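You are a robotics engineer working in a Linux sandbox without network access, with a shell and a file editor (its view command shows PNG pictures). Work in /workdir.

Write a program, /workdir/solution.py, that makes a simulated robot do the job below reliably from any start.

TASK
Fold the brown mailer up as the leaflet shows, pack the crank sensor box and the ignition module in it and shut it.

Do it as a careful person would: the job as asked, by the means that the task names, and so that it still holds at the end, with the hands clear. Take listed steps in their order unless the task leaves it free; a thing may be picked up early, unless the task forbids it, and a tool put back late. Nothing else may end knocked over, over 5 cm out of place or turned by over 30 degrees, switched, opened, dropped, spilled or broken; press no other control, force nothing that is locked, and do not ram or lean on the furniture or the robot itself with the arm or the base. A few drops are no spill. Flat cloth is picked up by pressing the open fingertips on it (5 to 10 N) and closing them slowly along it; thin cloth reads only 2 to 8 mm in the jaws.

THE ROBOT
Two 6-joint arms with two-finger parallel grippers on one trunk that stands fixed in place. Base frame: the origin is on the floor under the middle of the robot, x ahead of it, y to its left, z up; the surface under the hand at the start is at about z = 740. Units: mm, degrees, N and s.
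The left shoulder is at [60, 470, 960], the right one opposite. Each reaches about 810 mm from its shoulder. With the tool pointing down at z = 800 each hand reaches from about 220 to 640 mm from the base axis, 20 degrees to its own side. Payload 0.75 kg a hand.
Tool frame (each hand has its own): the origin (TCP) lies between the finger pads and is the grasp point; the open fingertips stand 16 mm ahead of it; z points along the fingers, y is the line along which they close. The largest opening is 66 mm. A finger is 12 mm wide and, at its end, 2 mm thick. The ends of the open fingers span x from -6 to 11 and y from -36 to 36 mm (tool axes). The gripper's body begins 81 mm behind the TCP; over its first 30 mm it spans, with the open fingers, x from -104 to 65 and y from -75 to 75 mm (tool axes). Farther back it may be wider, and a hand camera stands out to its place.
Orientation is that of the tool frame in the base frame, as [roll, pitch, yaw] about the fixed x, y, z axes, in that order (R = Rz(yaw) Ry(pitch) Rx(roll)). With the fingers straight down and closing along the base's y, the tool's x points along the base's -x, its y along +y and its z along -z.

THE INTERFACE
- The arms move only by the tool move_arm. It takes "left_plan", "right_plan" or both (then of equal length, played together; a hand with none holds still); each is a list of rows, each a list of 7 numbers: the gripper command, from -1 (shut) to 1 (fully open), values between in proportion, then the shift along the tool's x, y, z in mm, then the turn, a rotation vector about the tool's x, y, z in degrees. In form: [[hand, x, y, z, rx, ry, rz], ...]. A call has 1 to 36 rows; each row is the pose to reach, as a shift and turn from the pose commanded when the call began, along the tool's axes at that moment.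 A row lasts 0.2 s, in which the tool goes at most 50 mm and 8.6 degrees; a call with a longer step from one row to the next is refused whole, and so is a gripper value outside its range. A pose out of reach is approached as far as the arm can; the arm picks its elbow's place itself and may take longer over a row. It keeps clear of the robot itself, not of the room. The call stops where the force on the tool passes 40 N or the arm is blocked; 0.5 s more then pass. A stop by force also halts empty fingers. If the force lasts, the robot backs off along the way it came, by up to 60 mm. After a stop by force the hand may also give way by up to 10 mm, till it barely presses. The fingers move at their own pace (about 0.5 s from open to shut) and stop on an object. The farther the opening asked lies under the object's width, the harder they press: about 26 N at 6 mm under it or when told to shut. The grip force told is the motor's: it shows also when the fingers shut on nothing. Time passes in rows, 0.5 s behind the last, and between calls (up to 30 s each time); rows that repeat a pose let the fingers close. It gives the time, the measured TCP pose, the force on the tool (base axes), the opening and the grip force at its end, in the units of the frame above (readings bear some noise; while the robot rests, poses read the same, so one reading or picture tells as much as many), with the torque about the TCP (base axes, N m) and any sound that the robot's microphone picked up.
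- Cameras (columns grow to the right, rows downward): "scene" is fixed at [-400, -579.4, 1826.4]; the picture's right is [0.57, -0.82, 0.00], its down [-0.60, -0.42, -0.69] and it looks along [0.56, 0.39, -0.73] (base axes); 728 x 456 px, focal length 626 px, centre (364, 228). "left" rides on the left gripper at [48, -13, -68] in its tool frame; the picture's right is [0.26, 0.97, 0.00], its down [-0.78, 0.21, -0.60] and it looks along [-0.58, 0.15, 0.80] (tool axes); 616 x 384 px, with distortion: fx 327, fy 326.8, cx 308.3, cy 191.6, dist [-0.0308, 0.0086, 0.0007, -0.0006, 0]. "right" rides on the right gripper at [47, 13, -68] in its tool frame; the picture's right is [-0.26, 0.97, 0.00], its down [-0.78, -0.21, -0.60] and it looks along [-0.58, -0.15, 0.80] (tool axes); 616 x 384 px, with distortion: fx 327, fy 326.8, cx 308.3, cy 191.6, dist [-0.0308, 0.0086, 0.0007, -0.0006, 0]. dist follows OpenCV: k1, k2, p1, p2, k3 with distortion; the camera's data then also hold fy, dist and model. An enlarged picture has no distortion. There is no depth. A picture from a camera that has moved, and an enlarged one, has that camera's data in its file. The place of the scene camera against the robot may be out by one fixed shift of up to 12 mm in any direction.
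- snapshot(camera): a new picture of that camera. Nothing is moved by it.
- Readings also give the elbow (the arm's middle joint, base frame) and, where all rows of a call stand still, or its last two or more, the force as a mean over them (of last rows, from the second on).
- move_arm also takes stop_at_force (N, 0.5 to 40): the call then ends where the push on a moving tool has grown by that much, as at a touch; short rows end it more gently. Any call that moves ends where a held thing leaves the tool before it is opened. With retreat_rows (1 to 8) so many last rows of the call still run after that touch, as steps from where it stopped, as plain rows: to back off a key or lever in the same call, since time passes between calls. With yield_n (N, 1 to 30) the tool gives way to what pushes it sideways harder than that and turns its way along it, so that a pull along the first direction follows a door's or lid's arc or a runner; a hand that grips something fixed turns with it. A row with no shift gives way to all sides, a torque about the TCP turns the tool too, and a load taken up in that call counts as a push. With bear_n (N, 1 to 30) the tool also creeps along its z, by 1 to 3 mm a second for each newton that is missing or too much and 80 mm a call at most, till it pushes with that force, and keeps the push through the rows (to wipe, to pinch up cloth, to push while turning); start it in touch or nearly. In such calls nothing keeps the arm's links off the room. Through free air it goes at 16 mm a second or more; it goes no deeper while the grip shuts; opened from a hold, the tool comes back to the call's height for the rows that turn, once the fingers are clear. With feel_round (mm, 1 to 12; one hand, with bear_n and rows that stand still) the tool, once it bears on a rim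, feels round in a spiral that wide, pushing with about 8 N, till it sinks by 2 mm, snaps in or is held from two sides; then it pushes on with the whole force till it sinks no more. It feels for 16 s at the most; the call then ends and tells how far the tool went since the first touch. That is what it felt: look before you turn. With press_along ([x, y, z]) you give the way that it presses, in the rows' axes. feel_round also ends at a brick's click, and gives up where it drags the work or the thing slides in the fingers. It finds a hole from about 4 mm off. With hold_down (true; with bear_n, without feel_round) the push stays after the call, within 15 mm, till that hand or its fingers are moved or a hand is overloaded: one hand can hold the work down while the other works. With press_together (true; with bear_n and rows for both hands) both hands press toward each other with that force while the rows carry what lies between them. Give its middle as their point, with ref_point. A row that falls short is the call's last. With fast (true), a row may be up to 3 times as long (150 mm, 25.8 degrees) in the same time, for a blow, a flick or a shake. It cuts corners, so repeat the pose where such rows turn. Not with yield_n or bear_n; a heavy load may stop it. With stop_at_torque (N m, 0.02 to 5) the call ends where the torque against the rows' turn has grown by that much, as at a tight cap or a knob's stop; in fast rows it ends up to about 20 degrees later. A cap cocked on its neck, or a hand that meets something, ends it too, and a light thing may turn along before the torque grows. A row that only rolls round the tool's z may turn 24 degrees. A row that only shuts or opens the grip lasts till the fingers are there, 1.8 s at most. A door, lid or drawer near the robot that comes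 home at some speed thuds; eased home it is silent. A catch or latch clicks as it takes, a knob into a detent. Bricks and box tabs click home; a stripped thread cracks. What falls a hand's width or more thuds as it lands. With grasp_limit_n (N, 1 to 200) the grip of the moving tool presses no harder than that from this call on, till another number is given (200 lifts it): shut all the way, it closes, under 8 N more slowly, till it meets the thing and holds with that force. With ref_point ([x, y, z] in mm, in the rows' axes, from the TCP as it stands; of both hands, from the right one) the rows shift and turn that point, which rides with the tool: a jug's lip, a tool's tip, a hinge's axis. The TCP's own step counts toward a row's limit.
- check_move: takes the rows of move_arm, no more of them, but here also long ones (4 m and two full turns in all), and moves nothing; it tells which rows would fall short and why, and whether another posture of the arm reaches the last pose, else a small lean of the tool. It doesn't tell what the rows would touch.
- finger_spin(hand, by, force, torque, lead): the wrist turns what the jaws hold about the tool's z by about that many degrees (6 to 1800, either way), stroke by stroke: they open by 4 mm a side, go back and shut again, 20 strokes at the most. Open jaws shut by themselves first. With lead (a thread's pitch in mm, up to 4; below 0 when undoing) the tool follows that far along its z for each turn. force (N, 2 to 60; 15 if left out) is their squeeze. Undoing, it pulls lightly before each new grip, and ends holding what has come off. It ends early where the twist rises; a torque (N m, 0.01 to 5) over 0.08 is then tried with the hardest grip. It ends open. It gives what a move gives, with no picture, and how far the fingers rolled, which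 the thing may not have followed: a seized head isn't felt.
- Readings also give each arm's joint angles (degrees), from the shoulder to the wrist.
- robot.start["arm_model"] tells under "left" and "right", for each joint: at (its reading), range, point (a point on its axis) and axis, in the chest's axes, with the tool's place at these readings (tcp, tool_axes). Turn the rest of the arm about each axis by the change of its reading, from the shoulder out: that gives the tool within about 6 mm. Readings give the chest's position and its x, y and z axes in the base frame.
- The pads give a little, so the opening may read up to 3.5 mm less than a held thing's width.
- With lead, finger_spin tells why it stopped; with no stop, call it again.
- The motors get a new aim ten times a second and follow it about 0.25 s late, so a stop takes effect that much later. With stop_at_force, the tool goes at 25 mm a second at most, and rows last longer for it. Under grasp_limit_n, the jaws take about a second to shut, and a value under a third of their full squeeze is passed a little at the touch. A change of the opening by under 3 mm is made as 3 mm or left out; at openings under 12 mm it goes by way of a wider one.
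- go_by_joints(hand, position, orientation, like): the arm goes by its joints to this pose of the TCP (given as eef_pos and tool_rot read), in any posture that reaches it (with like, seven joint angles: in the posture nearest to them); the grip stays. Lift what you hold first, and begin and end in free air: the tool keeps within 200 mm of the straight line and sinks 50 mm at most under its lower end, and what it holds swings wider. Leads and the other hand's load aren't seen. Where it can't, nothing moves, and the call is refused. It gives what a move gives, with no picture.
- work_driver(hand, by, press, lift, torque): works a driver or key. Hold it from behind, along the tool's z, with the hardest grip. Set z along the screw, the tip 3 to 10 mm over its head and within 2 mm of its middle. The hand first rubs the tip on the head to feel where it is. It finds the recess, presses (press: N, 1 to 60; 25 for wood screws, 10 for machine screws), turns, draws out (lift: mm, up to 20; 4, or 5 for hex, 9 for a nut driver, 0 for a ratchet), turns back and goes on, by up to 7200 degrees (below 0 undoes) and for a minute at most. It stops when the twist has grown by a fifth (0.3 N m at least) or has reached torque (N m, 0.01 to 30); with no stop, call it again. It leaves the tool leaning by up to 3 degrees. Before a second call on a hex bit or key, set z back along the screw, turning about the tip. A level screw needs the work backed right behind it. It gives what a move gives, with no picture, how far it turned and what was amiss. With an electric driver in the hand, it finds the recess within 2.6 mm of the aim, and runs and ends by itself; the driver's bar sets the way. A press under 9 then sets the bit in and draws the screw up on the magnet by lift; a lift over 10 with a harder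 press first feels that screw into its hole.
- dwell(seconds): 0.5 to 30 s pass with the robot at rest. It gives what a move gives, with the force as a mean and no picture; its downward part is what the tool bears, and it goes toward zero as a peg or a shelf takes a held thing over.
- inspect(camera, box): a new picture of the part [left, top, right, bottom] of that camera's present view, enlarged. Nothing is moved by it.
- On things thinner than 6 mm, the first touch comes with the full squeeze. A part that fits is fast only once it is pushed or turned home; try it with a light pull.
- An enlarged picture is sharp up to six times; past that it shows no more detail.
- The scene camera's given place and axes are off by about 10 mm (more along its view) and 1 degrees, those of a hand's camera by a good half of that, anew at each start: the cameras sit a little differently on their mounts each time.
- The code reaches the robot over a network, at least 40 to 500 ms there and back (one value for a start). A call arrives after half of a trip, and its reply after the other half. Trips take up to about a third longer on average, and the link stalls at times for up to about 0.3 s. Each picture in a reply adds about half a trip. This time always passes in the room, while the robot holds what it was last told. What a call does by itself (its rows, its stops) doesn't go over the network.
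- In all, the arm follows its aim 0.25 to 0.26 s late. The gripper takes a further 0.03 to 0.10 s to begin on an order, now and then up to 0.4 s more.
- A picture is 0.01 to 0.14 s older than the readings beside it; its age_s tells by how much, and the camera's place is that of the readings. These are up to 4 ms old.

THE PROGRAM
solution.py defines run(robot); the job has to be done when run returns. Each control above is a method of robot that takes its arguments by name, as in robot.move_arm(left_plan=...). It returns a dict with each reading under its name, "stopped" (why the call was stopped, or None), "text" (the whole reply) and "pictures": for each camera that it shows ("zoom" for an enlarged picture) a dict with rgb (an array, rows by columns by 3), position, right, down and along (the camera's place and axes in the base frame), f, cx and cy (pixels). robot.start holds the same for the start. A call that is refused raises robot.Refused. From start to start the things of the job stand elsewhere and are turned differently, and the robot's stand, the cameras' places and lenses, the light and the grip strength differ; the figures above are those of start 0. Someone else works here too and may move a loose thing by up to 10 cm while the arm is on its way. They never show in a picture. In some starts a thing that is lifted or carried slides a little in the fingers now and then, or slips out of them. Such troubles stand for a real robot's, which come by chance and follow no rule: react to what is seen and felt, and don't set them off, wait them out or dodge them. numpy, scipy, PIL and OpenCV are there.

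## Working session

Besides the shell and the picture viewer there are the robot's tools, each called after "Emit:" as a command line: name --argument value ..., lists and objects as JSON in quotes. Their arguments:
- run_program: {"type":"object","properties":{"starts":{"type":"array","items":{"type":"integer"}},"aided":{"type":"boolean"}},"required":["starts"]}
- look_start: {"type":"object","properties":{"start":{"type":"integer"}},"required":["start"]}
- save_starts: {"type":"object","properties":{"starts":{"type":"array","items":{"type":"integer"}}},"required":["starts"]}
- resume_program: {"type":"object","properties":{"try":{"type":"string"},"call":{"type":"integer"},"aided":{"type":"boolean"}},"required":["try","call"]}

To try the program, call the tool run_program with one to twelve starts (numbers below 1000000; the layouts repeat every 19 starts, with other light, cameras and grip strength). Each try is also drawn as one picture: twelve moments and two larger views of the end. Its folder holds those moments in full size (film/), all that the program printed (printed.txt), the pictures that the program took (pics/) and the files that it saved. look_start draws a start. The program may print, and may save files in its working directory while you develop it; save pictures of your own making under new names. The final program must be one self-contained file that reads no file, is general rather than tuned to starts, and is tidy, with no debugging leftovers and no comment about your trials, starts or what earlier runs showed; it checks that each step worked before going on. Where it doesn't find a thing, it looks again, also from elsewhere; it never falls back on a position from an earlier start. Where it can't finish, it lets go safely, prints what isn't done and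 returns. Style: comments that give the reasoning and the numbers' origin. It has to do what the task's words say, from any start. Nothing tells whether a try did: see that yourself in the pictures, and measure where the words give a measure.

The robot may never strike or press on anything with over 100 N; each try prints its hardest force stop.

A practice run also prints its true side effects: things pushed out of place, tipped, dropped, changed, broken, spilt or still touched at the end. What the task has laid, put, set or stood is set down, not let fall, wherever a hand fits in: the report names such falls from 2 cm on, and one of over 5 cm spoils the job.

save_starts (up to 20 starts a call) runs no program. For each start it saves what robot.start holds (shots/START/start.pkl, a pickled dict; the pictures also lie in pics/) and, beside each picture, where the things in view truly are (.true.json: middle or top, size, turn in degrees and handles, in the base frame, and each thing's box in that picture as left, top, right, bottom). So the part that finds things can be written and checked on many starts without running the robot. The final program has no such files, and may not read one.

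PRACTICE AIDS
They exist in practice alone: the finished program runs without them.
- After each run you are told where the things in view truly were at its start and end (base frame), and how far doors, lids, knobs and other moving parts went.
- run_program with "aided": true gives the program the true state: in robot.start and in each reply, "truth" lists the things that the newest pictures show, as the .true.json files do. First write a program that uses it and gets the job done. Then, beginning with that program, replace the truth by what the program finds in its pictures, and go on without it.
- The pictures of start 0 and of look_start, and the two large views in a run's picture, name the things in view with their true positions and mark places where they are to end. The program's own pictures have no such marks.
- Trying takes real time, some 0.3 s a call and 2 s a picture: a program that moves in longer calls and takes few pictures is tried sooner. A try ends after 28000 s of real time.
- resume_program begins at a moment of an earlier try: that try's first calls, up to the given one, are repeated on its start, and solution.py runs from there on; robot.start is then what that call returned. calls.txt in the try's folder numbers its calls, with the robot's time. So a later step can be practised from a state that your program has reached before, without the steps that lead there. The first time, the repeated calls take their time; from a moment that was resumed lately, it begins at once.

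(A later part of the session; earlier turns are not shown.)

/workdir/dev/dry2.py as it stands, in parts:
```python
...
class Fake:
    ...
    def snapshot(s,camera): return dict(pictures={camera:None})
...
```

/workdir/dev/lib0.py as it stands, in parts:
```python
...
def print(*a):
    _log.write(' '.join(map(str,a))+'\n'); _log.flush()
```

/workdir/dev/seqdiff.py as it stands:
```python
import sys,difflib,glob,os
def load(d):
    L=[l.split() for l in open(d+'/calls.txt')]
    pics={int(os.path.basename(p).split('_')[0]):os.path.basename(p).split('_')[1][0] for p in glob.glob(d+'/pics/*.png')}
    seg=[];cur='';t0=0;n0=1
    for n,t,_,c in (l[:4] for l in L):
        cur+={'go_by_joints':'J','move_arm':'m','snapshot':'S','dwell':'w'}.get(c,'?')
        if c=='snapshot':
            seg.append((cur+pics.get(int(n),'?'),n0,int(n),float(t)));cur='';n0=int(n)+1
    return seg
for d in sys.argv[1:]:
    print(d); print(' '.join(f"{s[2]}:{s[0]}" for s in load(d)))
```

```bash
cd /workdir && sed -n 262,306p runs/079_start317/calls.txt | paste -sd'|' ; echo; sed -n 315,361p runs/078_start309/calls.txt | paste -sd'|'; echo; ls runs/079_start317/pics | grep png | tr '\n' ' '; echo; ls runs/078_start309/pics | grep png | tr '\n' ' '; echo; grep -h -B3 "STOP" runs/06[0-8]*/log.txt runs/07[0-7]*/log.txt 2>/dev/null | grep -v "held thing" | grep -B3 -i "force" | cut -c1-200 | head -40
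```

```text
262 425.8 s snapshot|263 429.1 s go_by_joints|264 430.3 s move_arm|265 434.4 s move_arm|266 437.0 s move_arm|267 439.4 s move_arm|268 441.0 s move_arm|269 445.7 s dwell|270 448.5 s move_arm|271 450.0 s move_arm|272 452.4 s go_by_joints|273 453.4 s move_arm|274 453.6 s snapshot|275 457.2 s go_by_joints|276 459.6 s move_arm|277 460.6 s move_arm|278 464.9 s move_arm|279 465.9 s move_arm|280 471.8 s move_arm|281 472.9 s move_arm|282 476.9 s move_arm|283 478.9 s go_by_joints|284 481.3 s go_by_joints|285 481.4 s snapshot|286 484.7 s go_by_joints|287 486.5 s move_arm|288 488.1 s move_arm|289 489.0 s go_by_joints|290 489.2 s snapshot|291 491.9 s go_by_joints|292 493.7 s move_arm|293 494.8 s move_arm|294 495.9 s move_arm|295 496.9 s move_arm|296 501.0 s move_arm|297 503.6 s move_arm|298 506.0 s move_arm|299 507.6 s move_arm|300 512.2 s dwell|301 515.1 s move_arm|302 516.5 s move_arm|303 518.9 s go_by_joints|304 519.9 s move_arm|305 520.0 s snapshot|306 522.1 s move_arm

315 555.0 s go_by_joints|316 556.3 s move_arm|317 557.4 s move_arm|318 558.5 s move_arm|319 562.6 s move_arm|320 565.5 s move_arm|321 567.4 s move_arm|322 569.0 s move_arm|323 573.7 s dwell|324 576.6 s move_arm|325 578.1 s move_arm|326 580.7 s go_by_joints|327 581.8 s move_arm|328 581.9 s snapshot|329 585.5 s go_by_joints|330 588.0 s move_arm|331 589.1 s move_arm|332 593.3 s move_arm|333 594.3 s move_arm|334 600.6 s move_arm|335 601.6 s move_arm|336 605.4 s move_arm|337 607.3 s go_by_joints|338 609.9 s go_by_joints|339 610.0 s snapshot|340 613.3 s go_by_joints|341 615.0 s move_arm|342 616.1 s move_arm|343 617.2 s move_arm|344 618.2 s move_arm|345 619.7 s move_arm|346 620.7 s go_by_joints|347 620.8 s snapshot|348 623.7 s go_by_joints|349 625.6 s move_arm|350 626.7 s move_arm|351 630.8 s move_arm|352 633.7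 s move_arm|353 635.6 s move_arm|354 637.2 s move_arm|355 641.9 s dwell|356 644.8 s move_arm|357 646.3 s move_arm|358 648.8 s go_by_joints|359 649.9 s move_arm|360 650.1 s snapshot|361 652.4 s move_arm

000_left.png 000_right.png 000_scene.png 004_left.png 008_right.png 012_left.png 014_left.png 017_left.png 020_left.png 022_left.png 025_left.png 027_left.png 029_left.png 041_right.png 043_right.png 046_right.png 048_right.png 051_right.png 053_right.png 055_right.png 058_right.png 066_left.png 070_left.png 076_left.png 094_left.png 096_left.png 099_right.png 103_right.png 105_right.png 120_right.png 123_left.png 140_left.png 156_left.png 166_right.png 187_right.png 198_right.png 214_right.png 222_right.png 233_right.png 239_left.png 252_left.png 260_right.png 277_right.png 293_right.png 305_right.png 318_right.png 330_right.png 335_right.png 351_right.png 363_left.png 376_left.png 392_left.png 402_right.png 420_right.png 431_right.png 441_right.png 454_right.png 466_left.png 482_left.png 499_left.png 511_left.png 522_left.png 535_left.png 540_left.png 542_left.png 545_left.png 548_left.png 554_right.png 556_left.png 570_right.png 571_right.png 573_right.png 576_right.png 581_right.png 587_left.png 589_right.png 599_left.png 600_left.png 607_left.png 622_left.png 634_left.png 645_right.png 659_right.png 673_right.png 680_right.png 697_right.png 702_right.png 
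000_left.png 000_right.png 000_scene.png 004_left.png 008_right.png 012_left.png 015_left.png 017_left.png 020_left.png 022_left.png 025_left.png 027_left.png 029_left.png 038_right.png 041_right.png 043_right.png 046_right.png 048_right.png 051_right.png 053_right.png 056_right.png 067_left.png 071_left.png 076_left.png 094_left.png 098_right.png 101_right.png 107_right.png 123_right.png 126_left.png 140_left.png 151_right.png 175_right.png 187_right.png 206_right.png 212_right.png 223_right.png 229_left.png 242_left.png 250_right.png 267_right.png 284_right.png 296_right.png 311_right.png 325_right.png 337_right.png 352_right.png 362_left.png 377_left.png 388_left.png 397_left.png 411_left.png 422_right.png 440_right.png 451_right.png 459_right.png 472_right.png 483_left.png 501_left.png 513_left.png 524_left.png 541_left.png 546_left.png 549_left.png 552_left.png 558_right.png 560_left.png 574_right.png 575_right.png 577_right.png 580_right.png 585_right.png 591_left.png 593_right.png 607_left.png 608_left.png 616_left.png 631_left.png 645_left.png 656_right.png 670_right.png 684_right.png 692_right.png 710_right.png 715_right.png 
  [386] q0.20  err [ 2.4 -0.4  0.2]  ROW=52(50) RWT=12? RIW=8?
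roll in the right side (386, 646s)
  [394] q0.30  err [ 2.5 -0.1  0.3]  RIW=7(12)
   STOP 405 stopped (left hand): the force on the tool passed its limit at 44 N (the readings are from after the stop); the commanded pose is now the measured one
--
  [464] ignit [410.5  54.5 180. ] 0.67 err [-1.2  2.3 -0. ] z751
   lies -44.0 37.0 31.0 81.0
  [467] ignit [414.  48. 180.] 0.56 err [-2.7 -1.2 -0. ] z751
   STOP 468 stopped in row 2 (left hand): the force on the tool passed its limit at 44 N (the readings are from after the stop); the commanded pose is now the mea
--
  [475] ignit [417.2  47.6 180. ] 0.66 err [-1.6  0.5 -0. ] z751
   lies -45.0 37.0 29.0 81.0
  [478] ignit [422.2  42.6 180. ] 0.56 err [-1.6 -1.5  1. ] z751
   STOP 480 stopped in row 2 (left hand): the force on the tool passed its limit at 51 N (the readings are from after the stop); the commanded pose is now the mea
--
  [487] ignit [424.2  42.6 180. ] 0.66 err [-1.6  1.5  2. ] z751
   lies -45.0 38.0 29.0 82.0
  [490] ignit [427.7  36.6 178. ] 0.54 err [-2.1 -1.5 -0. ] z751
   STOP 492 stopped in row 2 (left hand): the force on the tool passed its limit at 49 N (the readings are from after the stop); the commanded pose is now the mea
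--
  [499] ignit [431.   35.3 178. ] 0.66 err [-1.8  1.2  1. ] z751
   lies -45.0 38.0 30.0 82.0
  [502] ignit [434.5  29.3 177. ] 0.54 err [-2.3 -1.8  1. ] z751
   STOP 504 stopped in row 2 (left hand): the force on the tool passed its limit at 46 N (the readings are from after the stop); the commanded pose is now the mea
--
  [227] q0.23 moved [-1.9  2.1  0. ]   
fold the back wall (227, 381s)
  [236] q0.31    L=0
   STOP 244 stopped in row 2 (right hand): the force on the tool passed its limit at 43 N (the readings are from after the stop); the commanded pose is now the me
```

```bash
cd /workdir && cp solution.py dev/sol_079_final.py && cat > solution.py <<'E'
def run(robot):
    s = robot.start
    print(s["text"][:900])
    for c in ("left", "right", "scene"):
        r = robot.snapshot(camera=c)
        print(c, [(t["name"].replace("brown mailer ", ""), t.get("now")) for t in r.get("truth", []) if "ear" in t["name"] or "back" in t["name"] or "wing" in t["name"]])
E
```

```text
(no output)
```

Emit:
resume_program --try "079_start317" --call 278 --aided true

```text
start 317: the program ran to its end; ended at 466 s after 3 calls; force stops 1, the hardest at 44 N; side effects: pk box right back ear is still touched; pk box left side is still touched; pk box left roll is still touched; picture: runs/080_start317/film.png
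truly, at the start (base frame, mm): brown mailer middle [341.0, -84.0, 741.0], turned -99.0 degrees; crank sensor box middle [390.0, -412.0, 749.0], turned -66.0 degrees; brown mailer inside top [345.0, -85.0, 743.0], turned -99.0 degrees; ignition module middle [284.0, 171.0, 748.0], turned -10.0 degrees; brown mailer right inner wall middle [312.0, -276.0, 741.0], turned to 0.0 degrees (shut 90.0, open 0.0); brown mailer right back ear middle [407.0, -209.0, 741.0], turned to 0.0 degrees (shut 90.0, open 0.0); brown mailer right wall top middle [317.0, -242.0, 741.0], turned to 0.0 degrees (shut 90.0, open 0.0); brown mailer right outer wall middle [322.0, -208.0, 741.0], turned to -0.0 degrees (shut 90.0, open 0.0); brown mailer right lid wing middle [493.0, -214.0, 741.0], turned to 0.0 degrees (shut 90.0, open 0.0); brown mailer left front ear middle [274.0, 41.0, 741.0], turned to -0.0 degrees (shut 90.0, open 0.0); brown mailer right front ear middle [240.0, -184.0, 741.0], turned to -0.0 degrees (shut 90.0, open 0.0); brown mailer left outer wall middle [359.0, 39.0, 741.0], turned to -0.0 degrees (shut 90.0, open 0.0); brown mailer left wall top middle [364.0, 74.0, 741.0], turned to 0.0 degrees (shut 90.0, open 0.0); brown mailer left inner wall middle [370.0, 108.0, 741.0], turned to 0.0 degrees (shut 90.0, open 0.0); brown mailer back wall middle [425.0, -97.0, 741.0], turned to -0.0 degrees (shut 90.0, open 0.0); brown mailer lid middle [508.0, -110.0, 741.0], turned to -0.0 degrees (shut 90.0, open 0.0)
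truly, at the end (base frame, mm): brown mailer middle [421.0, 7.0, 741.0], turned -86.0 degrees; crank sensor box middle [543.0, -360.0, 749.0], turned -14.0 degrees; brown mailer inside top [425.0, 7.0, 743.0], turned -86.0 degrees; ignition module middle [533.0, 369.0, 748.0], turned 15.0 degrees; brown mailer left wall top middle [408.0, 166.0, 741.0], turned to 0.1 degrees (shut 90.0, open 0.0); brown mailer right outer wall middle [430.0, -118.0, 742.0], turned to 0.0 degrees (shut 90.0, open 0.0); brown mailer right back ear middle [460.0, -92.0, 771.0], turned to 61.6 degrees (shut 90.0, open 0.0); brown mailer left inner wall middle [406.0, 200.0, 742.0], turned to 0.1 degrees (shut 90.0, open 0.0); brown mailer left outer wall middle [411.0, 131.0, 741.0], turned to -0.0 degrees (shut 90.0, open 0.0); brown mailer right wall top middle [433.0, -153.0, 742.0], turned to -0.1 degrees (shut 90.0, open 0.0); brown mailer right front ear middle [394.0, -84.0, 774.0], turned to 92.9 degrees (shut 90.0, open 0.0); brown mailer right inner wall middle [436.0, -187.0, 742.0], turned to 0.1 degrees (shut 90.0, open 0.0); brown mailer left front ear middle [351.0, 115.0, 771.0], turned to -10.1 degrees (shut 90.0, open 0.0); brown mailer left back ear middle [472.0, 123.0, 772.0], turned to -18.5 degrees (shut 90.0, open 0.0); brown mailer right lid wing middle [477.0, -95.0, 857.0], turned to 0.3 degrees (shut 90.0, open 0.0); brown mailer left lid wing middle [461.0, 115.0, 857.0], turned to 0.1 degrees (shut 90.0, open 0.0)
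truly, parts that move: brown mailer right inner wall turns from 90 (shut) to 0 (open) degrees: 0 at the start, 0 to 0.4 on the way, 0.1 at the end; brown mailer right back ear turns from 90 (shut) to 0 (open) degrees: 0 at the start, -36.9 to 61.7 on the way, 61.6 at the end; brown mailer right wall top turns from 90 (shut) to 0 (open) degrees: 0 at the start, -0.4 to 0 on the way, -0.1 at the end; brown mailer right outer wall turns from 90 (shut) to 0 (open) degrees: -0 at the start, -0 to 0.7 on the way, 0 at the end; brown mailer right lid wing turns from 90 (shut) to 0 (open) degrees: 0 at the start, -19 to 38.4 on the way, 0.3 at the end; brown mailer left front ear turns from 90 (shut) to 0 (open) degrees: -0 at the start, -23.9 to 0.5 on the way, -10.1 at the end; brown mailer right front ear turns from 90 (shut) to 0 (open) degrees: -0 at the start, -23.9 to 160.2 on the way, 92.9 at the end; brown mailer left outer wall turns from 90 (shut) to 0 (open) degrees: -0 at the start, -0.4 to 0.8 on the way, -0 at the end
time: 464.9
left_eef_pos: [414.8, 168.7, 765.8]
left_tool_rot: [179.8, 41.6, 92.1]
left_ft_force: [-1.6, 1.7, 5.7]
left_ft_torque: [0.04, 0.0, 0.16]
left_gripper_width: 65.1
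left_gripper_force: 0.0
left_joint angles: [25.8, 36.1, 0.0, 111.0, 76.2, 37.0, -127.5]
left_elbow: [262.2, 371.9, 1167.1]
right_eef_pos: [450.1, -118.9, 763.2]
right_tool_rot: [-179.2, 54.7, -93.0]
right_ft_force: [2.3, -1.1, -0.4]
right_ft_torque: [-0.05, 0.05, -0.11]
right_gripper_width: 13.2
right_gripper_force: 3.1
right_joint angles: [26.4, 45.5, 0.0, 100.5, 91.6, 44.8, -137.4]
right_elbow: [289.1, -356.0, 1127.9]
right joints allow a turn about the tool's z of: [310.0, -30.0]
chest position: [-0.1, 0.0, 960.1]
chest axes: [[1.0, 0.0001, 0.0001], [-0.0001, 1.0, 0.0], [-0.0001, 0.0, 1.0]]
stops so far: 1, the hardest at 44 N
stopped in row 17 (left hand): the force on the tool passed its limit at 44 N (the readi
left [('right back ear', 61.6), ('right front ear', 92.9), ('left front ear', -10.1), ('left back ear', -18.5), ('right lid wing', 0.3), ('left lid wing', 0.1)]
right [('right back ear', 61.6), ('right front ear', 92.9), ('left front ear', -10.1), ('left back ear', -18.5), ('right lid wing', 0.3), ('left lid wing', 0.1)]
scene [('right back ear', 61.6), ('right front ear', 92.9), ('left front ear', -10.1), ('left back ear', -18.5), ('right lid wing', 0.3), ('left lid wing', 0.1)]
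```

Emit:
resume_program --try "078_start309" --call 332 --aided true

```text
start 309: the program ran to its end; ended at 594 s after 3 calls; force stops 1, the hardest at 44 N; side effects: pk box left back ear is still touched; pk box right side is still touched; pk box right roll is still touched; pk box left side is still touched; picture: runs/081_start309/film.png
truly, at the start (base frame, mm): brown mailer middle [270.0, 51.0, 741.0], turned -87.0 degrees; crank sensor box middle [347.0, -348.0, 749.0], turned 85.0 degrees; brown mailer inside top [274.0, 52.0, 743.0], turned -87.0 degrees; ignition module middle [398.0, 285.0, 748.0], turned -151.0 degrees; brown mailer left back ear middle [347.0, 170.0, 741.0], turned to 0.0 degrees (shut 90.0, open 0.0); brown mailer left outer wall middle [262.0, 176.0, 741.0], turned to -0.0 degrees (shut 90.0, open 0.0); brown mailer back wall middle [355.0, 56.0, 741.0], turned to -0.0 degrees (shut 90.0, open 0.0); brown mailer right inner wall middle [281.0, -142.0, 741.0], turned to 0.0 degrees (shut 90.0, open 0.0); brown mailer left wall top middle [260.0, 211.0, 741.0], turned to 0.0 degrees (shut 90.0, open 0.0); brown mailer right back ear middle [360.0, -57.0, 741.0], turned to 0.0 degrees (shut 90.0, open 0.0); brown mailer left lid wing middle [433.0, 166.0, 741.0], turned to 0.0 degrees (shut 90.0, open 0.0); brown mailer right wall top middle [279.0, -108.0, 741.0], turned to 0.0 degrees (shut 90.0, open 0.0); brown mailer left inner wall middle [258.0, 245.0, 741.0], turned to 0.0 degrees (shut 90.0, open 0.0); brown mailer right lid wing middle [445.0, -44.0, 741.0], turned to 0.0 degrees (shut 90.0, open 0.0); brown mailer right outer wall middle [277.0, -73.0, 741.0], turned to -0.0 degrees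 (shut 90.0, open 0.0); brown mailer lid middle [439.0, 61.0, 741.0], turned to -0.0 degrees (shut 90.0, open 0.0)
truly, at the end (base frame, mm): brown mailer middle [414.0, -4.0, 742.0], turned -91.0 degrees; crank sensor box middle [538.0, -371.0, 749.0], turned -15.0 degrees; brown mailer inside top [418.0, -4.0, 743.0], turned -91.0 degrees; ignition module middle [542.0, 361.0, 748.0], turned -165.0 degrees; brown mailer right wall top middle [411.0, -163.0, 742.0], turned to 0.3 degrees (shut 90.0, open 0.0); brown mailer left outer wall middle [416.0, 121.0, 741.0], turned to 0.0 degrees (shut 90.0, open 0.0); brown mailer left back ear middle [447.0, 93.0, 772.0], turned to 71.7 degrees (shut 90.0, open 0.0); brown mailer right inner wall middle [410.0, -198.0, 742.0], turned to 0.2 degrees (shut 90.0, open 0.0); brown mailer right outer wall middle [411.0, -129.0, 741.0], turned to -0.0 degrees (shut 90.0, open 0.0); brown mailer left wall top middle [416.0, 156.0, 742.0], turned to 0.1 degrees (shut 90.0, open 0.0); brown mailer left front ear middle [383.0, 87.0, 773.0], turned to 90.1 degrees (shut 90.0, open 0.0); brown mailer right back ear middle [442.0, -94.0, 772.0], turned to 90.6 degrees (shut 90.0, open 0.0); brown mailer left inner wall middle [417.0, 191.0, 742.0], turned to 0.1 degrees (shut 90.0, open 0.0); brown mailer right front ear middle [379.0, -92.0, 773.0], turned to 93.1 degrees (shut 90.0, open 0.0); brown mailer left lid wing middle [471.0, 101.0, 857.0], turned to 0.1 degrees (shut 90.0, open 0.0); brown mailer right lid wing middle [467.0, -110.0, 857.0], turned to -0.0 degrees (shut 90.0, open 0.0)
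truly, parts that move: brown mailer left back ear turns from 90 (shut) to 0 (open) degrees: 0 at the start, -40.6 to 72.2 on the way, 71.7 at the end; brown mailer left outer wall turns from 90 (shut) to 0 (open) degrees: -0 at the start, -0.4 to 0.7 on the way, 0 at the end; brown mailer back wall turns from 90 (shut) to 0 (open) degrees: -0 at the start, -0 to 151.1 on the way, 86 at the end; brown mailer right inner wall turns from 90 (shut) to 0 (open) degrees: 0 at the start, 0 to 0.2 on the way, 0.2 at the end; brown mailer left wall top turns from 90 (shut) to 0 (open) degrees: 0 at the start, -0.1 to 1.1 on the way, 0.1 at the end; brown mailer right back ear turns from 90 (shut) to 0 (open) degrees: 0 at the start, -40.6 to 156.5 on the way, 90.6 at the end; brown mailer left lid wing turns from 90 (shut) to 0 (open) degrees: 0 at the start, 0 to 0.1 on the way, 0.1 at the end; brown mailer right wall top turns from 90 (shut) to 0 (open) degrees: 0 at the start, -0.2 to 0.8 on the way, 0.3 at the end
time: 593.3
left_eef_pos: [433.3, 116.2, 762.3]
left_tool_rot: [178.2, 54.8, 92.9]
left_ft_force: [2.6, 0.8, 0.9]
left_ft_torque: [0.03, 0.04, -0.03]
left_gripper_width: 12.4
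left_gripper_force: 0.5
left_joint angles: [28.0, 44.1, 0.0, 104.8, 97.0, 43.6, -142.4]
left_elbow: [282.1, 352.1, 1133.9]
right_eef_pos: [415.5, -164.9, 763.3]
right_tool_rot: [179.8, 41.4, -89.6]
right_ft_force: [-1.3, -1.0, 3.3]
right_ft_torque: [-0.04, 0.03, -0.1]
right_gripper_width: 65.5
right_gripper_force: 0.1
right_joint angles: [25.9, 37.4, 0.0, 108.7, 72.7, 38.8, -126.0]
right_elbow: [266.1, -369.9, 1162.0]
left joints allow a turn about the tool's z of: [30.0, -310.0]
chest position: [-0.1, -0.0, 959.9]
chest axes: [[1.0, 0.0, 0.0001], [0.0, 1.0, 0.0], [-0.0001, 0.0, 1.0]]
stops so far: 1, the hardest at 44 N
stopped in row 17 (right hand): the force on the tool passed its limit at 44 N (the readings are
left [('left back ear', 71.7), ('left front ear', 90.1), ('right back ear', 90.6), ('right front ear', 93.1), ('left lid wing', 0.1), ('right lid wing', -0.0)]
right [('left back ear', 71.7), ('left front ear', 90.1), ('right back ear', 90.6), ('right front ear', 93.1), ('left lid wing', 0.1), ('right lid wing', -0.0)]
scene [('left back ear', 71.7), ('left front ear', 90.1), ('right back ear', 90.6), ('right front ear', 93.1), ('left lid wing', 0.1), ('right lid wing', -0.0)]
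```

```bash
cd /workdir && cp dev/sol_079_final.py solution.py && md5sum solution.py && ls runs | tail -3
```

```text
fb8cb9f9d3f3a976d46ba38a7c1086c1  solution.py
079_start321
080_start317
081_start309
```

```bash
cd /workdir && ls runs/079_start310/film && python3 - <<'E'
from PIL import Image, ImageDraw
import glob
S=range(310,322)
sheet=Image.new('RGB',(4*400,3*250))
for i,s in enumerate(S):
    p=sorted(glob.glob(f'runs/079_start{s}/pics/*_right.png'))[-1]
    im=Image.open(p).convert('RGB').resize((400,250))
    ImageDraw.Draw(im).text((4,4),str(s),fill='yellow')
    sheet.paste(im,((i%4)*400,(i//4)*250))
sheet.save('dev/ends_079.png')
E
python3 dev/seqdiff.py runs/079_start312 runs/079_start321 | sed 's/[?lr] / /g'
```

```text
00_0s.png
01_36s.png
02_81s.png
03_121s.png
04_171s.png
05_267s.png
06_375s.png
07_577s.png
08_677s.png
09_799s.png
10_988s.png
11_1104s.png
runs/079_start312
4:JJJS 7:JJS 10:JJS 12:JS 14:JS 16:JS 18:JS 20:JS 22:JS 24:JS 34:JmmmmmmJJS 36:JS 38:JS 40:JS 42:JS 44:JS 46:JS 56:JmmmmmmJJS 59:JmS 63:mmmS 77:mmmmmmmmmmmmJS 80:JJS 82:JS 85:JmS 87:mS 99:mmmmmmmmmmJS 102:JJS 116:JJmmmmmmmJJJmS 118:JS 132:JJmmmmmmmJJJmS 140:JmmmmJmS 163:JmmmmmmmmmmmmJmmmmmmmJS 172:mmJJmmmJS 187:JmmmmmmmmJmmmJS 193:JmmmJS 205:JmmmmmmwmmJS 210:mmJJS 222:JJmmmmmJJJmS 231:JmmmmmJmS 245:JmmmmmmmmwmJmS 260:JmmmmmmmmmwmJmS 271:JmmmwmmmJmS 285:JmmmmmmmwmmJmS 300:JmmmmmmmmwmmJmS 310:mmJJmmmmJS 322:JmmmmmwmmJmS 337:JmmmmmmmmwmmJmS 345:JmmmmJmS 356:mmJJmmmmmJS 372:JmmmmmmmmmmwmmJS 382:JmmmmwmJmS 391:mmJJmmmJS 403:JmmmmmmmmmJS 414:mmJJmmmmmJS 431:JmmmmmmmmmmmwmmJS 442:JmmmmmwmJmS 452:mmJJmmmmJS 464:JmmmmmmmmmJS 469:mmJJS 472:JmS 477:mmmmS 483:mmmmJS 491:mmmmmJJS 492:S 494:JS 496:JS 499:JmS 504:mmmmS 510:mmmmJS 512:mS 525:mmmmmmmmmmJJS 526:S 528:JS 531:JmS 536:mmmmS 542:mmmmJS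 544:mS 557:mmmmmmmmmmJJS 558:S 565:JmmmmJS 578:JmmmmmwmmmJmS 589:JmmmmmwmJmS 600:mmJJmmmmmJS 613:JmmmmmmmwmJmS 627:mmJJmmmmmwmJmS 635:JmmmmmJS 648:JmmmmmmwmmJmS 653:mmJJS?
runs/079_start321
4:JJJS 7:JJS 10:JJS 12:JS 14:JS 16:JS 18:JS 20:JS 22:JS 24:JS 33:JmmmmmJJS 35:JS 37:JS 39:JS 41:JS 43:JS 45:JS 54:JmmmmmJJS 57:JmS 62:mmmmS 76:mmmmmmmmmmmmJS 79:JJS 82:JmS 87:mmmmS 101:mmmmmmmmmmmmJS 104:JJS 118:JJmmmmmmmJJJmS 132:JJmmmmmmmJJJmS 141:JmmmmmJmS 160:JmmmmmmmmmmJmmmmmJS 169:mmJJmmmJS 185:JmmmmmmmmmJmmmJS 193:JmmmmmJS 205:JmmmmmmwmmJS 210:mmJJS 222:JJmmmmmJJJmS 230:JmmmmJmS 244:JmmmmmmmmwmJmS 260:JmmmmmmmmmmwmJmS 271:JmmmwmmmJmS 284:JmmmmmmwmmJmS 297:JmmmmmmwmmJmS 306:mmJJmmmJS 321:JmmmmmmmmwmmJmS 335:JmmmmmmmwmmJmS 343:JmmmmJmS 354:mmJJmmmmmJS 369:JmmmmmmmmmwmmJS 381:JmmmmmmwmJmS 392:mmJJmmmmmJS 405:JmmmmmmmmmmJS 414:mmJJmmmJS 430:JmmmmmmmmmmwmmJS 439:JmmmwmJmS 450:mmJJmmmmmJS 463:JmmmmmmmmmmJS 468:mmJJS 471:JmS 473:mS 479:mmmmJS 481:mS 492:mmmmmmmmJJS 493:S 495:JS 498:JmS 503:mmmmS 513:mmmmmmmJJS 514:S 516:JS 518:JS 521:JmS 526:mmmmS 532:mmmmJS 534:mS 547:mmmmmmmmmmJJS 548:S 556:JmmmmmJS 571:JmmmmmmmwmmmJmS 584:JmmmmmmmwmJmS 595:mmJJmmmmmJS 608:JmmmmmmmwmJmS 621:mmJJmmmmwmJmS 627:JmmmJS 642:JmmmmmmmmwmmJmS 647:mmJJS?
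```

View /workdir/dev/ends_079.png

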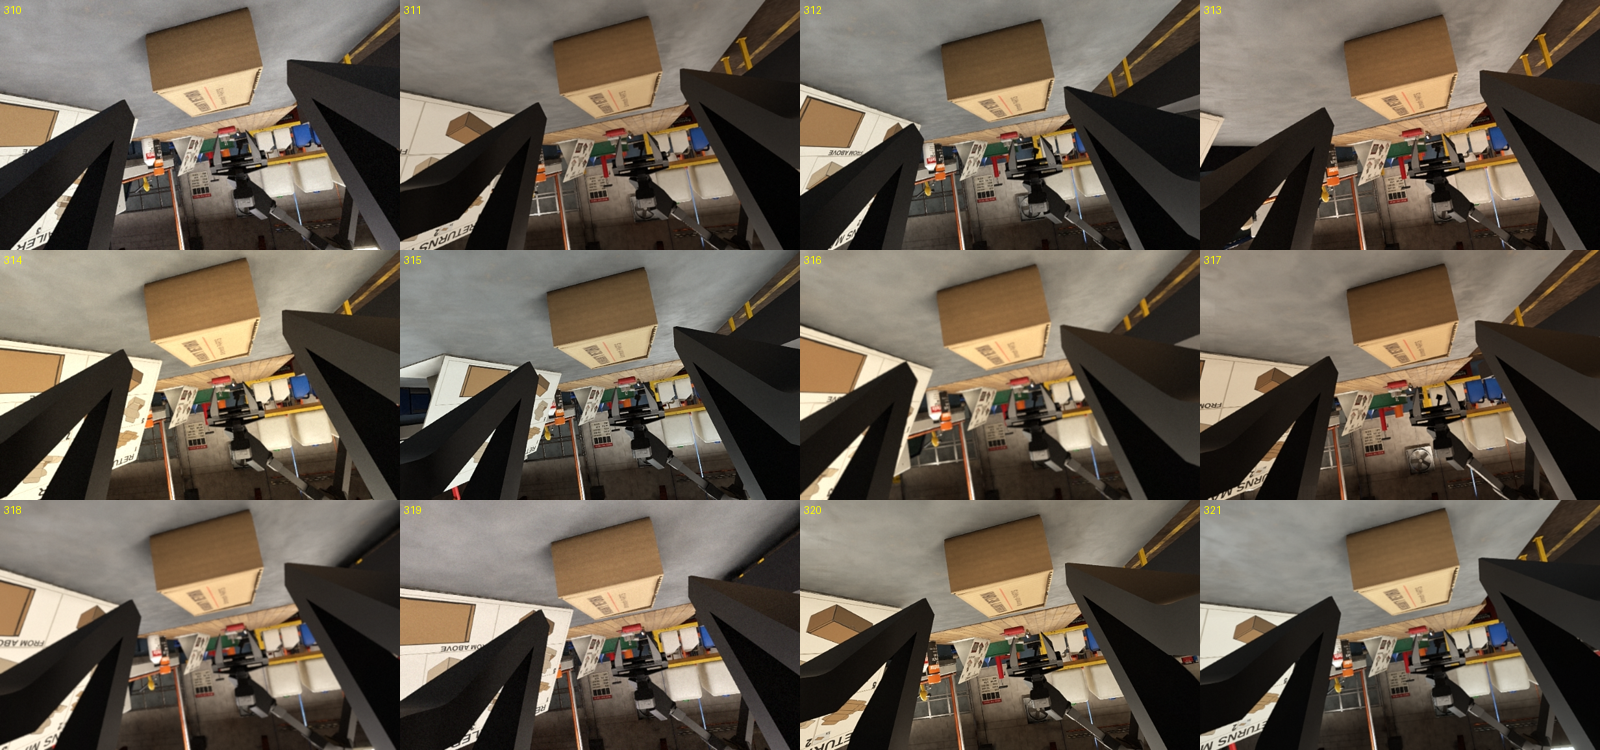

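```bash
cd /workdir && sed -n 476,492p runs/079_start312/calls.txt | paste -sd'|'; sed -n 502,514p runs/079_start321/calls.txt | paste -sd'|'; cat dev/slip_stats.py; python3 dev/slip_stats.py 2>&1 | tail -30; cat > solution.py <<'E'
def run(robot):
    s = robot.start
    print({k: s.get(k) for k in ("time", "left_eef_pos", "left_gripper_width", "right_eef_pos", "right_gripper_width", "stopped", "heard")})
E
```

```text
476 869.6 s move_arm|477 869.8 s snapshot|478 871.2 s move_arm|479 874.0 s move_arm|480 875.3 s move_arm|481 878.0 s move_arm|482 878.9 s go_by_joints|483 879.0 s snapshot|484 882.0 s move_arm|485 884.1 s move_arm|486 884.9 s move_arm|487 886.4 s move_arm|488 887.7 s move_arm|489 889.3 s go_by_joints|490 890.1 s go_by_joints|491 890.5 s snapshot|492 891.2 s snapshot
502 995.3 s move_arm|503 995.6 s snapshot|504 997.2 s move_arm|505 1000.1 s move_arm|506 1001.5 s move_arm|507 1006.3 s move_arm|508 1007.3 s move_arm|509 1009.0 s move_arm|510 1010.6 s move_arm|511 1012.5 s go_by_joints|512 1013.5 s go_by_joints|513 1013.9 s snapshot|514 1014.8 s snapshot
import sys,pickle,glob,re,numpy as np
rows=[]
for d in sorted(sum((glob.glob(f'/workdir/runs/{a}') for a in sys.argv[1:]),[])):
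    try: M=pickle.load(open(d+'/moves.pkl','rb'))
    except Exception: continue
    s=''
    for name,h,k in (('ignition module','left',1),('crank sensor box','right',-1)):
        full=max(m[3][h+'_gripper_force'] for m in M)
        s+=f' || full{full:.0f}'
        for st in ('park','pack'):
            R=[m for m in M if m[1]==f'{st} {name}']
            H=[m for m in R if m[4][k][0][2]==0 and m[3][h+'_gripper_width']>40]
            if not H: continue
            slips=sum('held thing' in (m[3]['stopped'] or '') for m in R)
            dz=[];tl=[]
            for m in H:
                for t in m[3].get('truth',[]):
                    if t['name']==name: dz.append(t['centre'][2]-m[4][k][1][0][2]); tl.append(t['tilt'] or 0)
            g=np.median([m[3][h+'_gripper_force'] for m in H])
            s+=f" |g{g:.0f} dz{(min(dz)-dz[0]) if dz else 0:.0f} t{max(tl or [0]):.0f}{' SLIP'*slips}"
    print(f'{d[14:].replace("_start",":"):7s}',s)
```

Emit:
resume_program --try "079_start312" --call 482 --aided true

```text
start 312: the program ran to its end; ended at 879 s after 0 calls; force stops 0; side effects: pk module is still touched; picture: runs/082_start312/film.png
truly, at the start (base frame, mm): brown mailer middle [344.0, 110.0, 741.0], turned -126.0 degrees; crank sensor box middle [400.0, -240.0, 749.0], turned 130.0 degrees; brown mailer inside top [347.0, 108.0, 743.0], turned -126.0 degrees; ignition module middle [366.0, 478.0, 748.0], turned -14.0 degrees; brown mailer right back ear middle [346.0, -32.0, 741.0], turned to 0.0 degrees (shut 90.0, open 0.0); brown mailer right lid wing middle [420.0, -74.0, 741.0], turned to 0.0 degrees (shut 90.0, open 0.0); brown mailer right outer wall middle [271.0, 8.0, 741.0], turned to -0.0 degrees (shut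 90.0, open 0.0); brown mailer right wall top middle [250.0, -20.0, 741.0], turned to 0.0 degrees (shut 90.0, open 0.0); brown mailer right inner wall middle [230.0, -48.0, 741.0], turned to 0.0 degrees (shut 90.0, open 0.0); brown mailer back wall middle [413.0, 60.0, 741.0], turned to -0.0 degrees (shut 90.0, open 0.0); brown mailer lid middle [481.0, 11.0, 741.0], turned to -0.0 degrees (shut 90.0, open 0.0); brown mailer right front ear middle [209.0, 67.0, 741.0], turned to -0.0 degrees (shut 90.0, open 0.0); brown mailer tuck flap middle [546.0, -36.0, 741.0], turned to -0.0 degrees (shut 90.0, open 0.0); brown mailer left inner wall middle [457.0, 268.0, 741.0], turned to 0.0 degrees (shut 90.0, open 0.0); brown mailer left front ear middle [342.0, 251.0, 741.0], turned to -0.0 degrees (shut 90.0, open 0.0); brown mailer left wall top middle [437.0, 240.0, 741.0], turned to 0.0 degrees (shut 90.0, open 0.0)
truly, at the end (base frame, mm): brown mailer middle [426.0, -1.0, 741.0], turned -89.0 degrees; crank sensor box middle [538.0, -364.0, 749.0], turned 165.0 degrees; brown mailer inside top [430.0, -1.0, 743.0], turned -89.0 degrees; ignition module middle [380.0, 173.0, 762.0], turned 2.0 degrees; brown mailer left front ear middle [393.0, 88.0, 772.0], turned to 89.5 degrees (shut 90.0, open 0.0); brown mailer left outer wall middle [424.0, 93.0, 773.0], turned to 89.6 degrees (shut 90.0, open 0.0); brown mailer left inner wall middle [424.0, 86.0, 775.0], turned to 98.7 degrees (shut 90.0, open 0.0); brown mailer left wall top middle [424.0, 89.0, 805.0], turned to 80.5 degrees (shut 90.0, open 0.0); brown mailer left back ear middle [454.0, 90.0, 772.0], turned to 89.5 degrees (shut 90.0, open 0.0); brown mailer left lid wing middle [479.0, 106.0, 857.0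], turned to -1.0 degrees (shut 90.0, open 0.0); brown mailer right lid wing middle [484.0, -105.0, 857.0], turned to 0.2 degrees (shut 90.0, open 0.0); brown mailer front wall middle [372.0, -2.0, 773.0], turned to 89.4 degrees (shut 90.0, open 0.0); brown mailer right wall top middle [428.0, -91.0, 805.0], turned to 79.9 degrees (shut 90.0, open 0.0); brown mailer back wall middle [480.0, 0.0, 773.0], turned to 89.4 degrees (shut 90.0, open 0.0); brown mailer lid middle [481.0, 1.0, 857.0], turned to -0.2 degrees (shut 90.0, open 0.0); brown mailer right outer wall middle [428.0, -94.0, 773.0], turned to 89.6 degrees (shut 90.0, open 0.0)
truly, parts that move: brown mailer right back ear turns from 90 (shut) to 0 (open) degrees: 0 at the start, -30.3 to 152 on the way, 89.5 at the end; brown mailer right lid wing turns from 90 (shut) to 0 (open) degrees: 0 at the start, -19.4 to 37 on the way, 0.2 at the end; brown mailer right outer wall turns from 90 (shut) to 0 (open) degrees: -0 at the start, -0.1 to 90.4 on the way, 89.6 at the end; brown mailer right wall top turns from 90 (shut) to 0 (open) degrees: 0 at the start, -0.3 to 96.3 on the way, 79.9 at the end; brown mailer right inner wall turns from 90 (shut) to 0 (open) degrees: 0 at the start, 0 to 112.7 on the way, 99.3 at the end; brown mailer back wall turns from 90 (shut) to 0 (open) degrees: -0 at the start, -0 to 149.1 on the way, 89.4 at the end; brown mailer lid turns from 90 (shut) to 0 (open) degrees: -0 at the start, -0.2 to 7.5 on the way, -0.2 at the end; brown mailer right front ear turns from 90 (shut) to 0 (open) degrees: -0 at the start, -27.8 to 158.7 on the way, 89.5 at the end
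{'time': 878.9, 'left_eef_pos': [373.3, 176.8, 773.2], 'left_gripper_width': 47.3, 'right_eef_pos': [413.7, -214.0, 962.5], 'right_gripper_width': 65.8, 'stopped': None, 'heard': None}
```

Emit:
resume_program --try "079_start321" --call 507 --aided true

```text
start 321: the program ran to its end; ended at 1006 s after 0 calls; force stops 0; side effects: pk sensor is still touched; picture: runs/083_start321/film.png
truly, at the start (base frame, mm): brown mailer middle [358.0, 65.0, 741.0], turned -62.0 degrees; crank sensor box middle [338.0, -290.0, 749.0], turned 120.0 degrees; brown mailer inside top [361.0, 67.0, 743.0], turned -62.0 degrees; ignition module middle [547.0, 296.0, 748.0], turned 16.0 degrees; brown mailer right front ear middle [337.0, -75.0, 741.0], turned to -0.0 degrees (shut 90.0, open 0.0); brown mailer right wall top middle [433.0, -76.0, 741.0], turned to 0.0 degrees (shut 90.0, open 0.0); brown mailer right inner wall middle [449.0, -107.0, 741.0], turned to 0.0 degrees (shut 90.0, open 0.0); brown mailer right outer wall middle [416.0, -46.0, 741.0], turned to -0.0 degrees (shut 90.0, open 0.0); brown mailer front wall middle [282.0, 24.0, 741.0], turned to 0.0 degrees (shut 90.0, open 0.0); brown mailer right back ear middle [485.0, 4.0, 741.0], turned to 0.0 degrees (shut 90.0, open 0.0); brown mailer back wall middle [433.0, 105.0, 741.0], turned to -0.0 degrees (shut 90.0, open 0.0); brown mailer left front ear middle [230.0, 125.0, 741.0], turned to -0.0 degrees (shut 90.0, open 0.0); brown mailer right lid wing middle [557.0, 52.0, 741.0], turned to 0.0 degrees (shut 90.0, open 0.0); brown mailer left outer wall middle [299.0, 175.0, 741.0], turned to -0.0 degrees (shut 90.0, open 0.0); brown mailer lid middle [507.0, 144.0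, 741.0], turned to -0.0 degrees (shut 90.0, open 0.0)
truly, at the end (base frame, mm): brown mailer middle [415.0, 2.0, 741.0], turned -92.0 degrees; crank sensor box middle [382.0, -179.0, 749.0], turned -6.0 degrees; brown mailer inside top [419.0, 2.0, 743.0], turned -92.0 degrees; ignition module middle [416.0, 35.0, 751.0], turned -2.0 degrees; brown mailer right outer wall middle [411.0, -92.0, 773.0], turned to 89.6 degrees (shut 90.0, open 0.0); brown mailer right wall top middle [412.0, -88.0, 805.0], turned to 80.2 degrees (shut 90.0, open 0.0); brown mailer right lid wing middle [467.0, -105.0, 857.0], turned to 0.3 degrees (shut 90.0, open 0.0); brown mailer left lid wing middle [475.0, 105.0, 857.0], turned to -1.0 degrees (shut 90.0, open 0.0); brown mailer front wall middle [360.0, 4.0, 773.0], turned to 89.4 degrees (shut 90.0, open 0.0); brown mailer back wall middle [469.0, 0.0, 773.0], turned to 89.4 degrees (shut 90.0, open 0.0); brown mailer left wall top middle [418.0, 92.0, 805.0], turned to 80.5 degrees (shut 90.0, open 0.0); brown mailer lid middle [471.0, 0.0, 857.0], turned to -0.7 degrees (shut 90.0, open 0.0); brown mailer tuck flap middle [472.0, 0.0, 937.0], turned to 0.0 degrees (shut 90.0, open 0.0); brown mailer left inner wall middle [418.0, 88.0, 775.0], turned to 98.8 degrees (shut 90.0, open 0.0)
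truly, parts that move: brown mailer right front ear turns from 90 (shut) to 0 (open) degrees: -0 at the start, -28.4 to 160.5 on the way, 89.5 at the end; brown mailer right wall top turns from 90 (shut) to 0 (open) degrees: 0 at the start, -0.2 to 98.1 on the way, 80.2 at the end; brown mailer right inner wall turns from 90 (shut) to 0 (open) degrees: 0 at the start, 0 to 103.9 on the way, 99 at the end; brown mailer right outer wall turns from 90 (shut) to 0 (open) degrees: -0 at the start, -0.2 to 90.5 on the way, 89.6 at the end; brown mailer front wall turns from 90 (shut) to 0 (open) degrees: 0 at the start, 0 to 149 on the way, 89.4 at the end; brown mailer right back ear turns from 90 (shut) to 0 (open) degrees: 0 at the start, -32 to 155.6 on the way, 89.5 at the end; brown mailer back wall turns from 90 (shut) to 0 (open) degrees: -0 at the start, -0 to 149.2 on the way, 89.4 at the end; brown mailer left front ear turns from 90 (shut) to 0 (open) degrees: -0 at the start, -28.4 to 159.8 on the way, 89.5 at the end
{'time': 1006.3, 'left_eef_pos': [413.9, 215.7, 966.1], 'left_gripper_width': 66.0, 'right_eef_pos': [361.8, -168.2, 774.7], 'right_gripper_width': 0.0, 'stopped': 'stopped in row 11 (right hand): the held thing left the tool; the commanded pose is now the measured one', 'heard': None}
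```

```bash
cd /workdir && cp dev/sol_079_final.py solution.py && md5sum solution.py
```

```text
fb8cb9f9d3f3a976d46ba38a7c1086c1  solution.py
```

```bash
cd /workdir && md5sum solution.py dev/sol_079_final.py && cat > solution.py <<'E'
def run(robot):
    s = robot.start
    print({k: s.get(k) for k in ("time", "left_eef_pos", "left_gripper_width", "right_eef_pos", "right_gripper_width", "stopped", "heard")})
E
```

```text
fb8cb9f9d3f3a976d46ba38a7c1086c1  solution.py
fb8cb9f9d3f3a976d46ba38a7c1086c1  dev/sol_079_final.py
```

Emit:
resume_program --try "079_start312" --call 484 --aided true

```text
start 312: the program ran to its end; ended at 882 s after 0 calls; force stops 0; side effects: pk module is still touched; picture: runs/084_start312/film.png
truly, at the start (base frame, mm): brown mailer middle [344.0, 110.0, 741.0], turned -126.0 degrees; crank sensor box middle [400.0, -240.0, 749.0], turned 130.0 degrees; brown mailer inside top [347.0, 108.0, 743.0], turned -126.0 degrees; ignition module middle [366.0, 478.0, 748.0], turned -14.0 degrees; brown mailer right back ear middle [346.0, -32.0, 741.0], turned to 0.0 degrees (shut 90.0, open 0.0); brown mailer right lid wing middle [420.0, -74.0, 741.0], turned to 0.0 degrees (shut 90.0, open 0.0); brown mailer right outer wall middle [271.0, 8.0, 741.0], turned to -0.0 degrees (shut 90.0, open 0.0); brown mailer right wall top middle [250.0, -20.0, 741.0], turned to 0.0 degrees (shut 90.0, open 0.0); brown mailer right inner wall middle [230.0, -48.0, 741.0], turned to 0.0 degrees (shut 90.0, open 0.0); brown mailer back wall middle [413.0, 60.0, 741.0], turned to -0.0 degrees (shut 90.0, open 0.0); brown mailer lid middle [481.0, 11.0, 741.0], turned to -0.0 degrees (shut 90.0, open 0.0); brown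 mailer right front ear middle [209.0, 67.0, 741.0], turned to -0.0 degrees (shut 90.0, open 0.0); brown mailer tuck flap middle [546.0, -36.0, 741.0], turned to -0.0 degrees (shut 90.0, open 0.0); brown mailer left inner wall middle [457.0, 268.0, 741.0], turned to 0.0 degrees (shut 90.0, open 0.0); brown mailer left front ear middle [342.0, 251.0, 741.0], turned to -0.0 degrees (shut 90.0, open 0.0); brown mailer left wall top middle [437.0, 240.0, 741.0], turned to 0.0 degrees (shut 90.0, open 0.0)
truly, at the end (base frame, mm): brown mailer middle [426.0, -1.0, 741.0], turned -89.0 degrees; crank sensor box middle [538.0, -364.0, 749.0], turned 165.0 degrees; brown mailer inside top [430.0, -1.0, 743.0], turned -89.0 degrees; ignition module middle [430.0, 29.0, 829.0], turned 2.0 degrees; brown mailer lid middle [481.0, 1.0, 857.0], turned to -0.2 degrees (shut 90.0, open 0.0); brown mailer left wall top middle [424.0, 89.0, 805.0], turned to 80.5 degrees (shut 90.0, open 0.0); brown mailer left inner wall middle [424.0, 86.0, 775.0], turned to 98.7 degrees (shut 90.0, open 0.0); brown mailer front wall middle [372.0, -2.0, 773.0], turned to 89.4 degrees (shut 90.0, open 0.0); brown mailer back wall middle [480.0, 0.0, 773.0], turned to 89.4 degrees (shut 90.0, open 0.0); brown mailer left outer wall middle [424.0, 93.0, 773.0], turned to 89.6 degrees (shut 90.0, open 0.0); brown mailer left front ear middle [393.0, 88.0, 772.0], turned to 89.5 degrees (shut 90.0, open 0.0); brown mailer left back ear middle [454.0, 90.0, 772.0], turned to 89.5 degrees (shut 90.0, open 0.0); brown mailer left lid wing middle [479.0, 106.0, 857.0], turned to -1.0 degrees (shut 90.0, open 0.0); brown mailer tuck flap middle [482.0, 1.0, 937.0], turned to 0.1 degrees (shut 90.0, open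 0.0); brown mailer right wall top middle [428.0, -91.0, 805.0], turned to 79.9 degrees (shut 90.0, open 0.0); brown mailer right inner wall middle [428.0, -87.0, 775.0], turned to 99.3 degrees (shut 90.0, open 0.0)
truly, parts that move: brown mailer right back ear turns from 90 (shut) to 0 (open) degrees: 0 at the start, 0 to 0 on the way, 0 at the end; brown mailer right lid wing turns from 90 (shut) to 0 (open) degrees: 0 at the start, 0 to 0.2 on the way, 0.2 at the end; brown mailer right outer wall turns from 90 (shut) to 0 (open) degrees: -0 at the start, -0 to 89.6 on the way, 89.6 at the end; brown mailer right wall top turns from 90 (shut) to 0 (open) degrees: 0 at the start, 0 to 79.9 on the way, 79.9 at the end; brown mailer right inner wall turns from 90 (shut) to 0 (open) degrees: 0 at the start, 0 to 99.3 on the way, 99.3 at the end; brown mailer back wall turns from 90 (shut) to 0 (open) degrees: -0 at the start, -0 to 89.4 on the way, 89.4 at the end; brown mailer lid turns from 90 (shut) to 0 (open) degrees: -0 at the start, -0.2 to -0 on the way, -0.2 at the end; brown mailer right front ear turns from 90 (shut) to 0 (open) degrees: -0 at the start, -0 to -0 on the way, -0 at the end
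{'time': 882.4, 'left_eef_pos': [422.7, 31.9, 839.9], 'left_gripper_width': 47.3, 'right_eef_pos': [413.7, -214.0, 962.5], 'right_gripper_width': 65.8, 'stopped': None, 'heard': None}
```

```bash
cd /workdir && cp dev/sol_079_final.py solution.py && md5sum solution.py && ls runs/079_start312/pics | grep png | tail -42 | tr '\n' ' '
```

```text
fb8cb9f9d3f3a976d46ba38a7c1086c1  solution.py
386_left.png 395_left.png 406_right.png 423_right.png 434_right.png 443_right.png 456_right.png 468_left.png 485_left.png 497_left.png 508_left.png 520_left.png 525_left.png 529_left.png 534_left.png 540_right.png 548_right.png 549_right.png 551_left.png 553_left.png 556_left.png 561_left.png 568_right.png 570_left.png 583_right.png 584_right.png 586_right.png 589_right.png 594_right.png 600_left.png 603_right.png 616_left.png 617_left.png 624_left.png 638_left.png 649_left.png 661_right.png 674_right.png 689_right.png 697_right.png 710_right.png 715_right.png 
```

```bash
cd /workdir && python3 - <<'E'
from PIL import Image, ImageDraw
names=['540_right','548_right','553_left','556_left']
sheet=Image.new('RGB',(2*616,2*384))
for i,n in enumerate(names):
    im=Image.open(f'runs/079_start312/pics/{n}.png').convert('RGB')
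    ImageDraw.Draw(im).text((4,4),n,fill='yellow')
    sheet.paste(im,((i%2)*616,(i//2)*384))
sheet.save('dev/slip_312.png')
E
cmp solution.py runs/079_start321/solution.py && cmp solution.py runs/078_start300/solution.py && echo "same file as tested"; python3 -m py_compile solution.py && echo compiles; grep -n -i -E "open\(|pickle|truth|dev_|#DEV|imwrite|\.save\(|sleep" solution.py || echo "no file access or leftovers"; cat runs/07[89]_start*/printed.txt | sed 's/\./.\n/g' | sort | uniq -c
```

```text
same file as tested
compiles
no file access or leftovers
     22 
     22 The mailer is folded, packed and shut.
      1 Trying again: the crank sensor box is not in the hand
      1 Trying again: the ignition module is not in the hand
```

View /workdir/dev/slip_312.png

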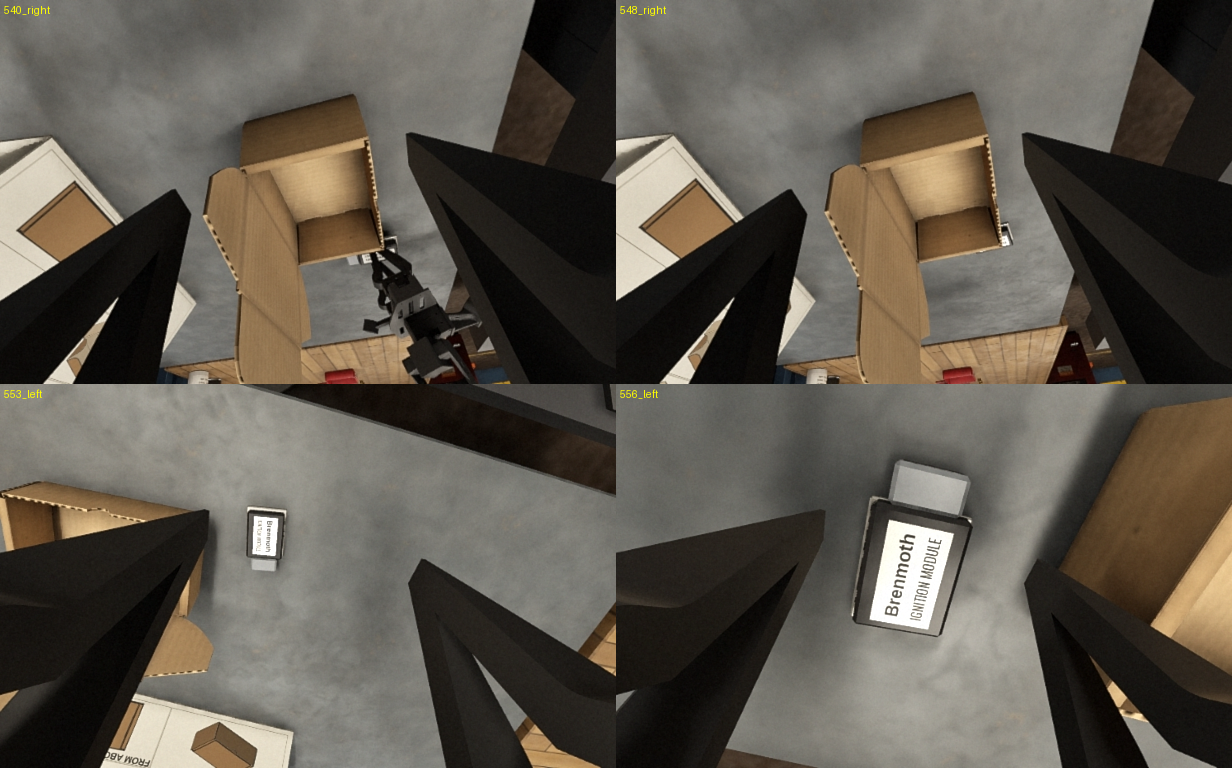

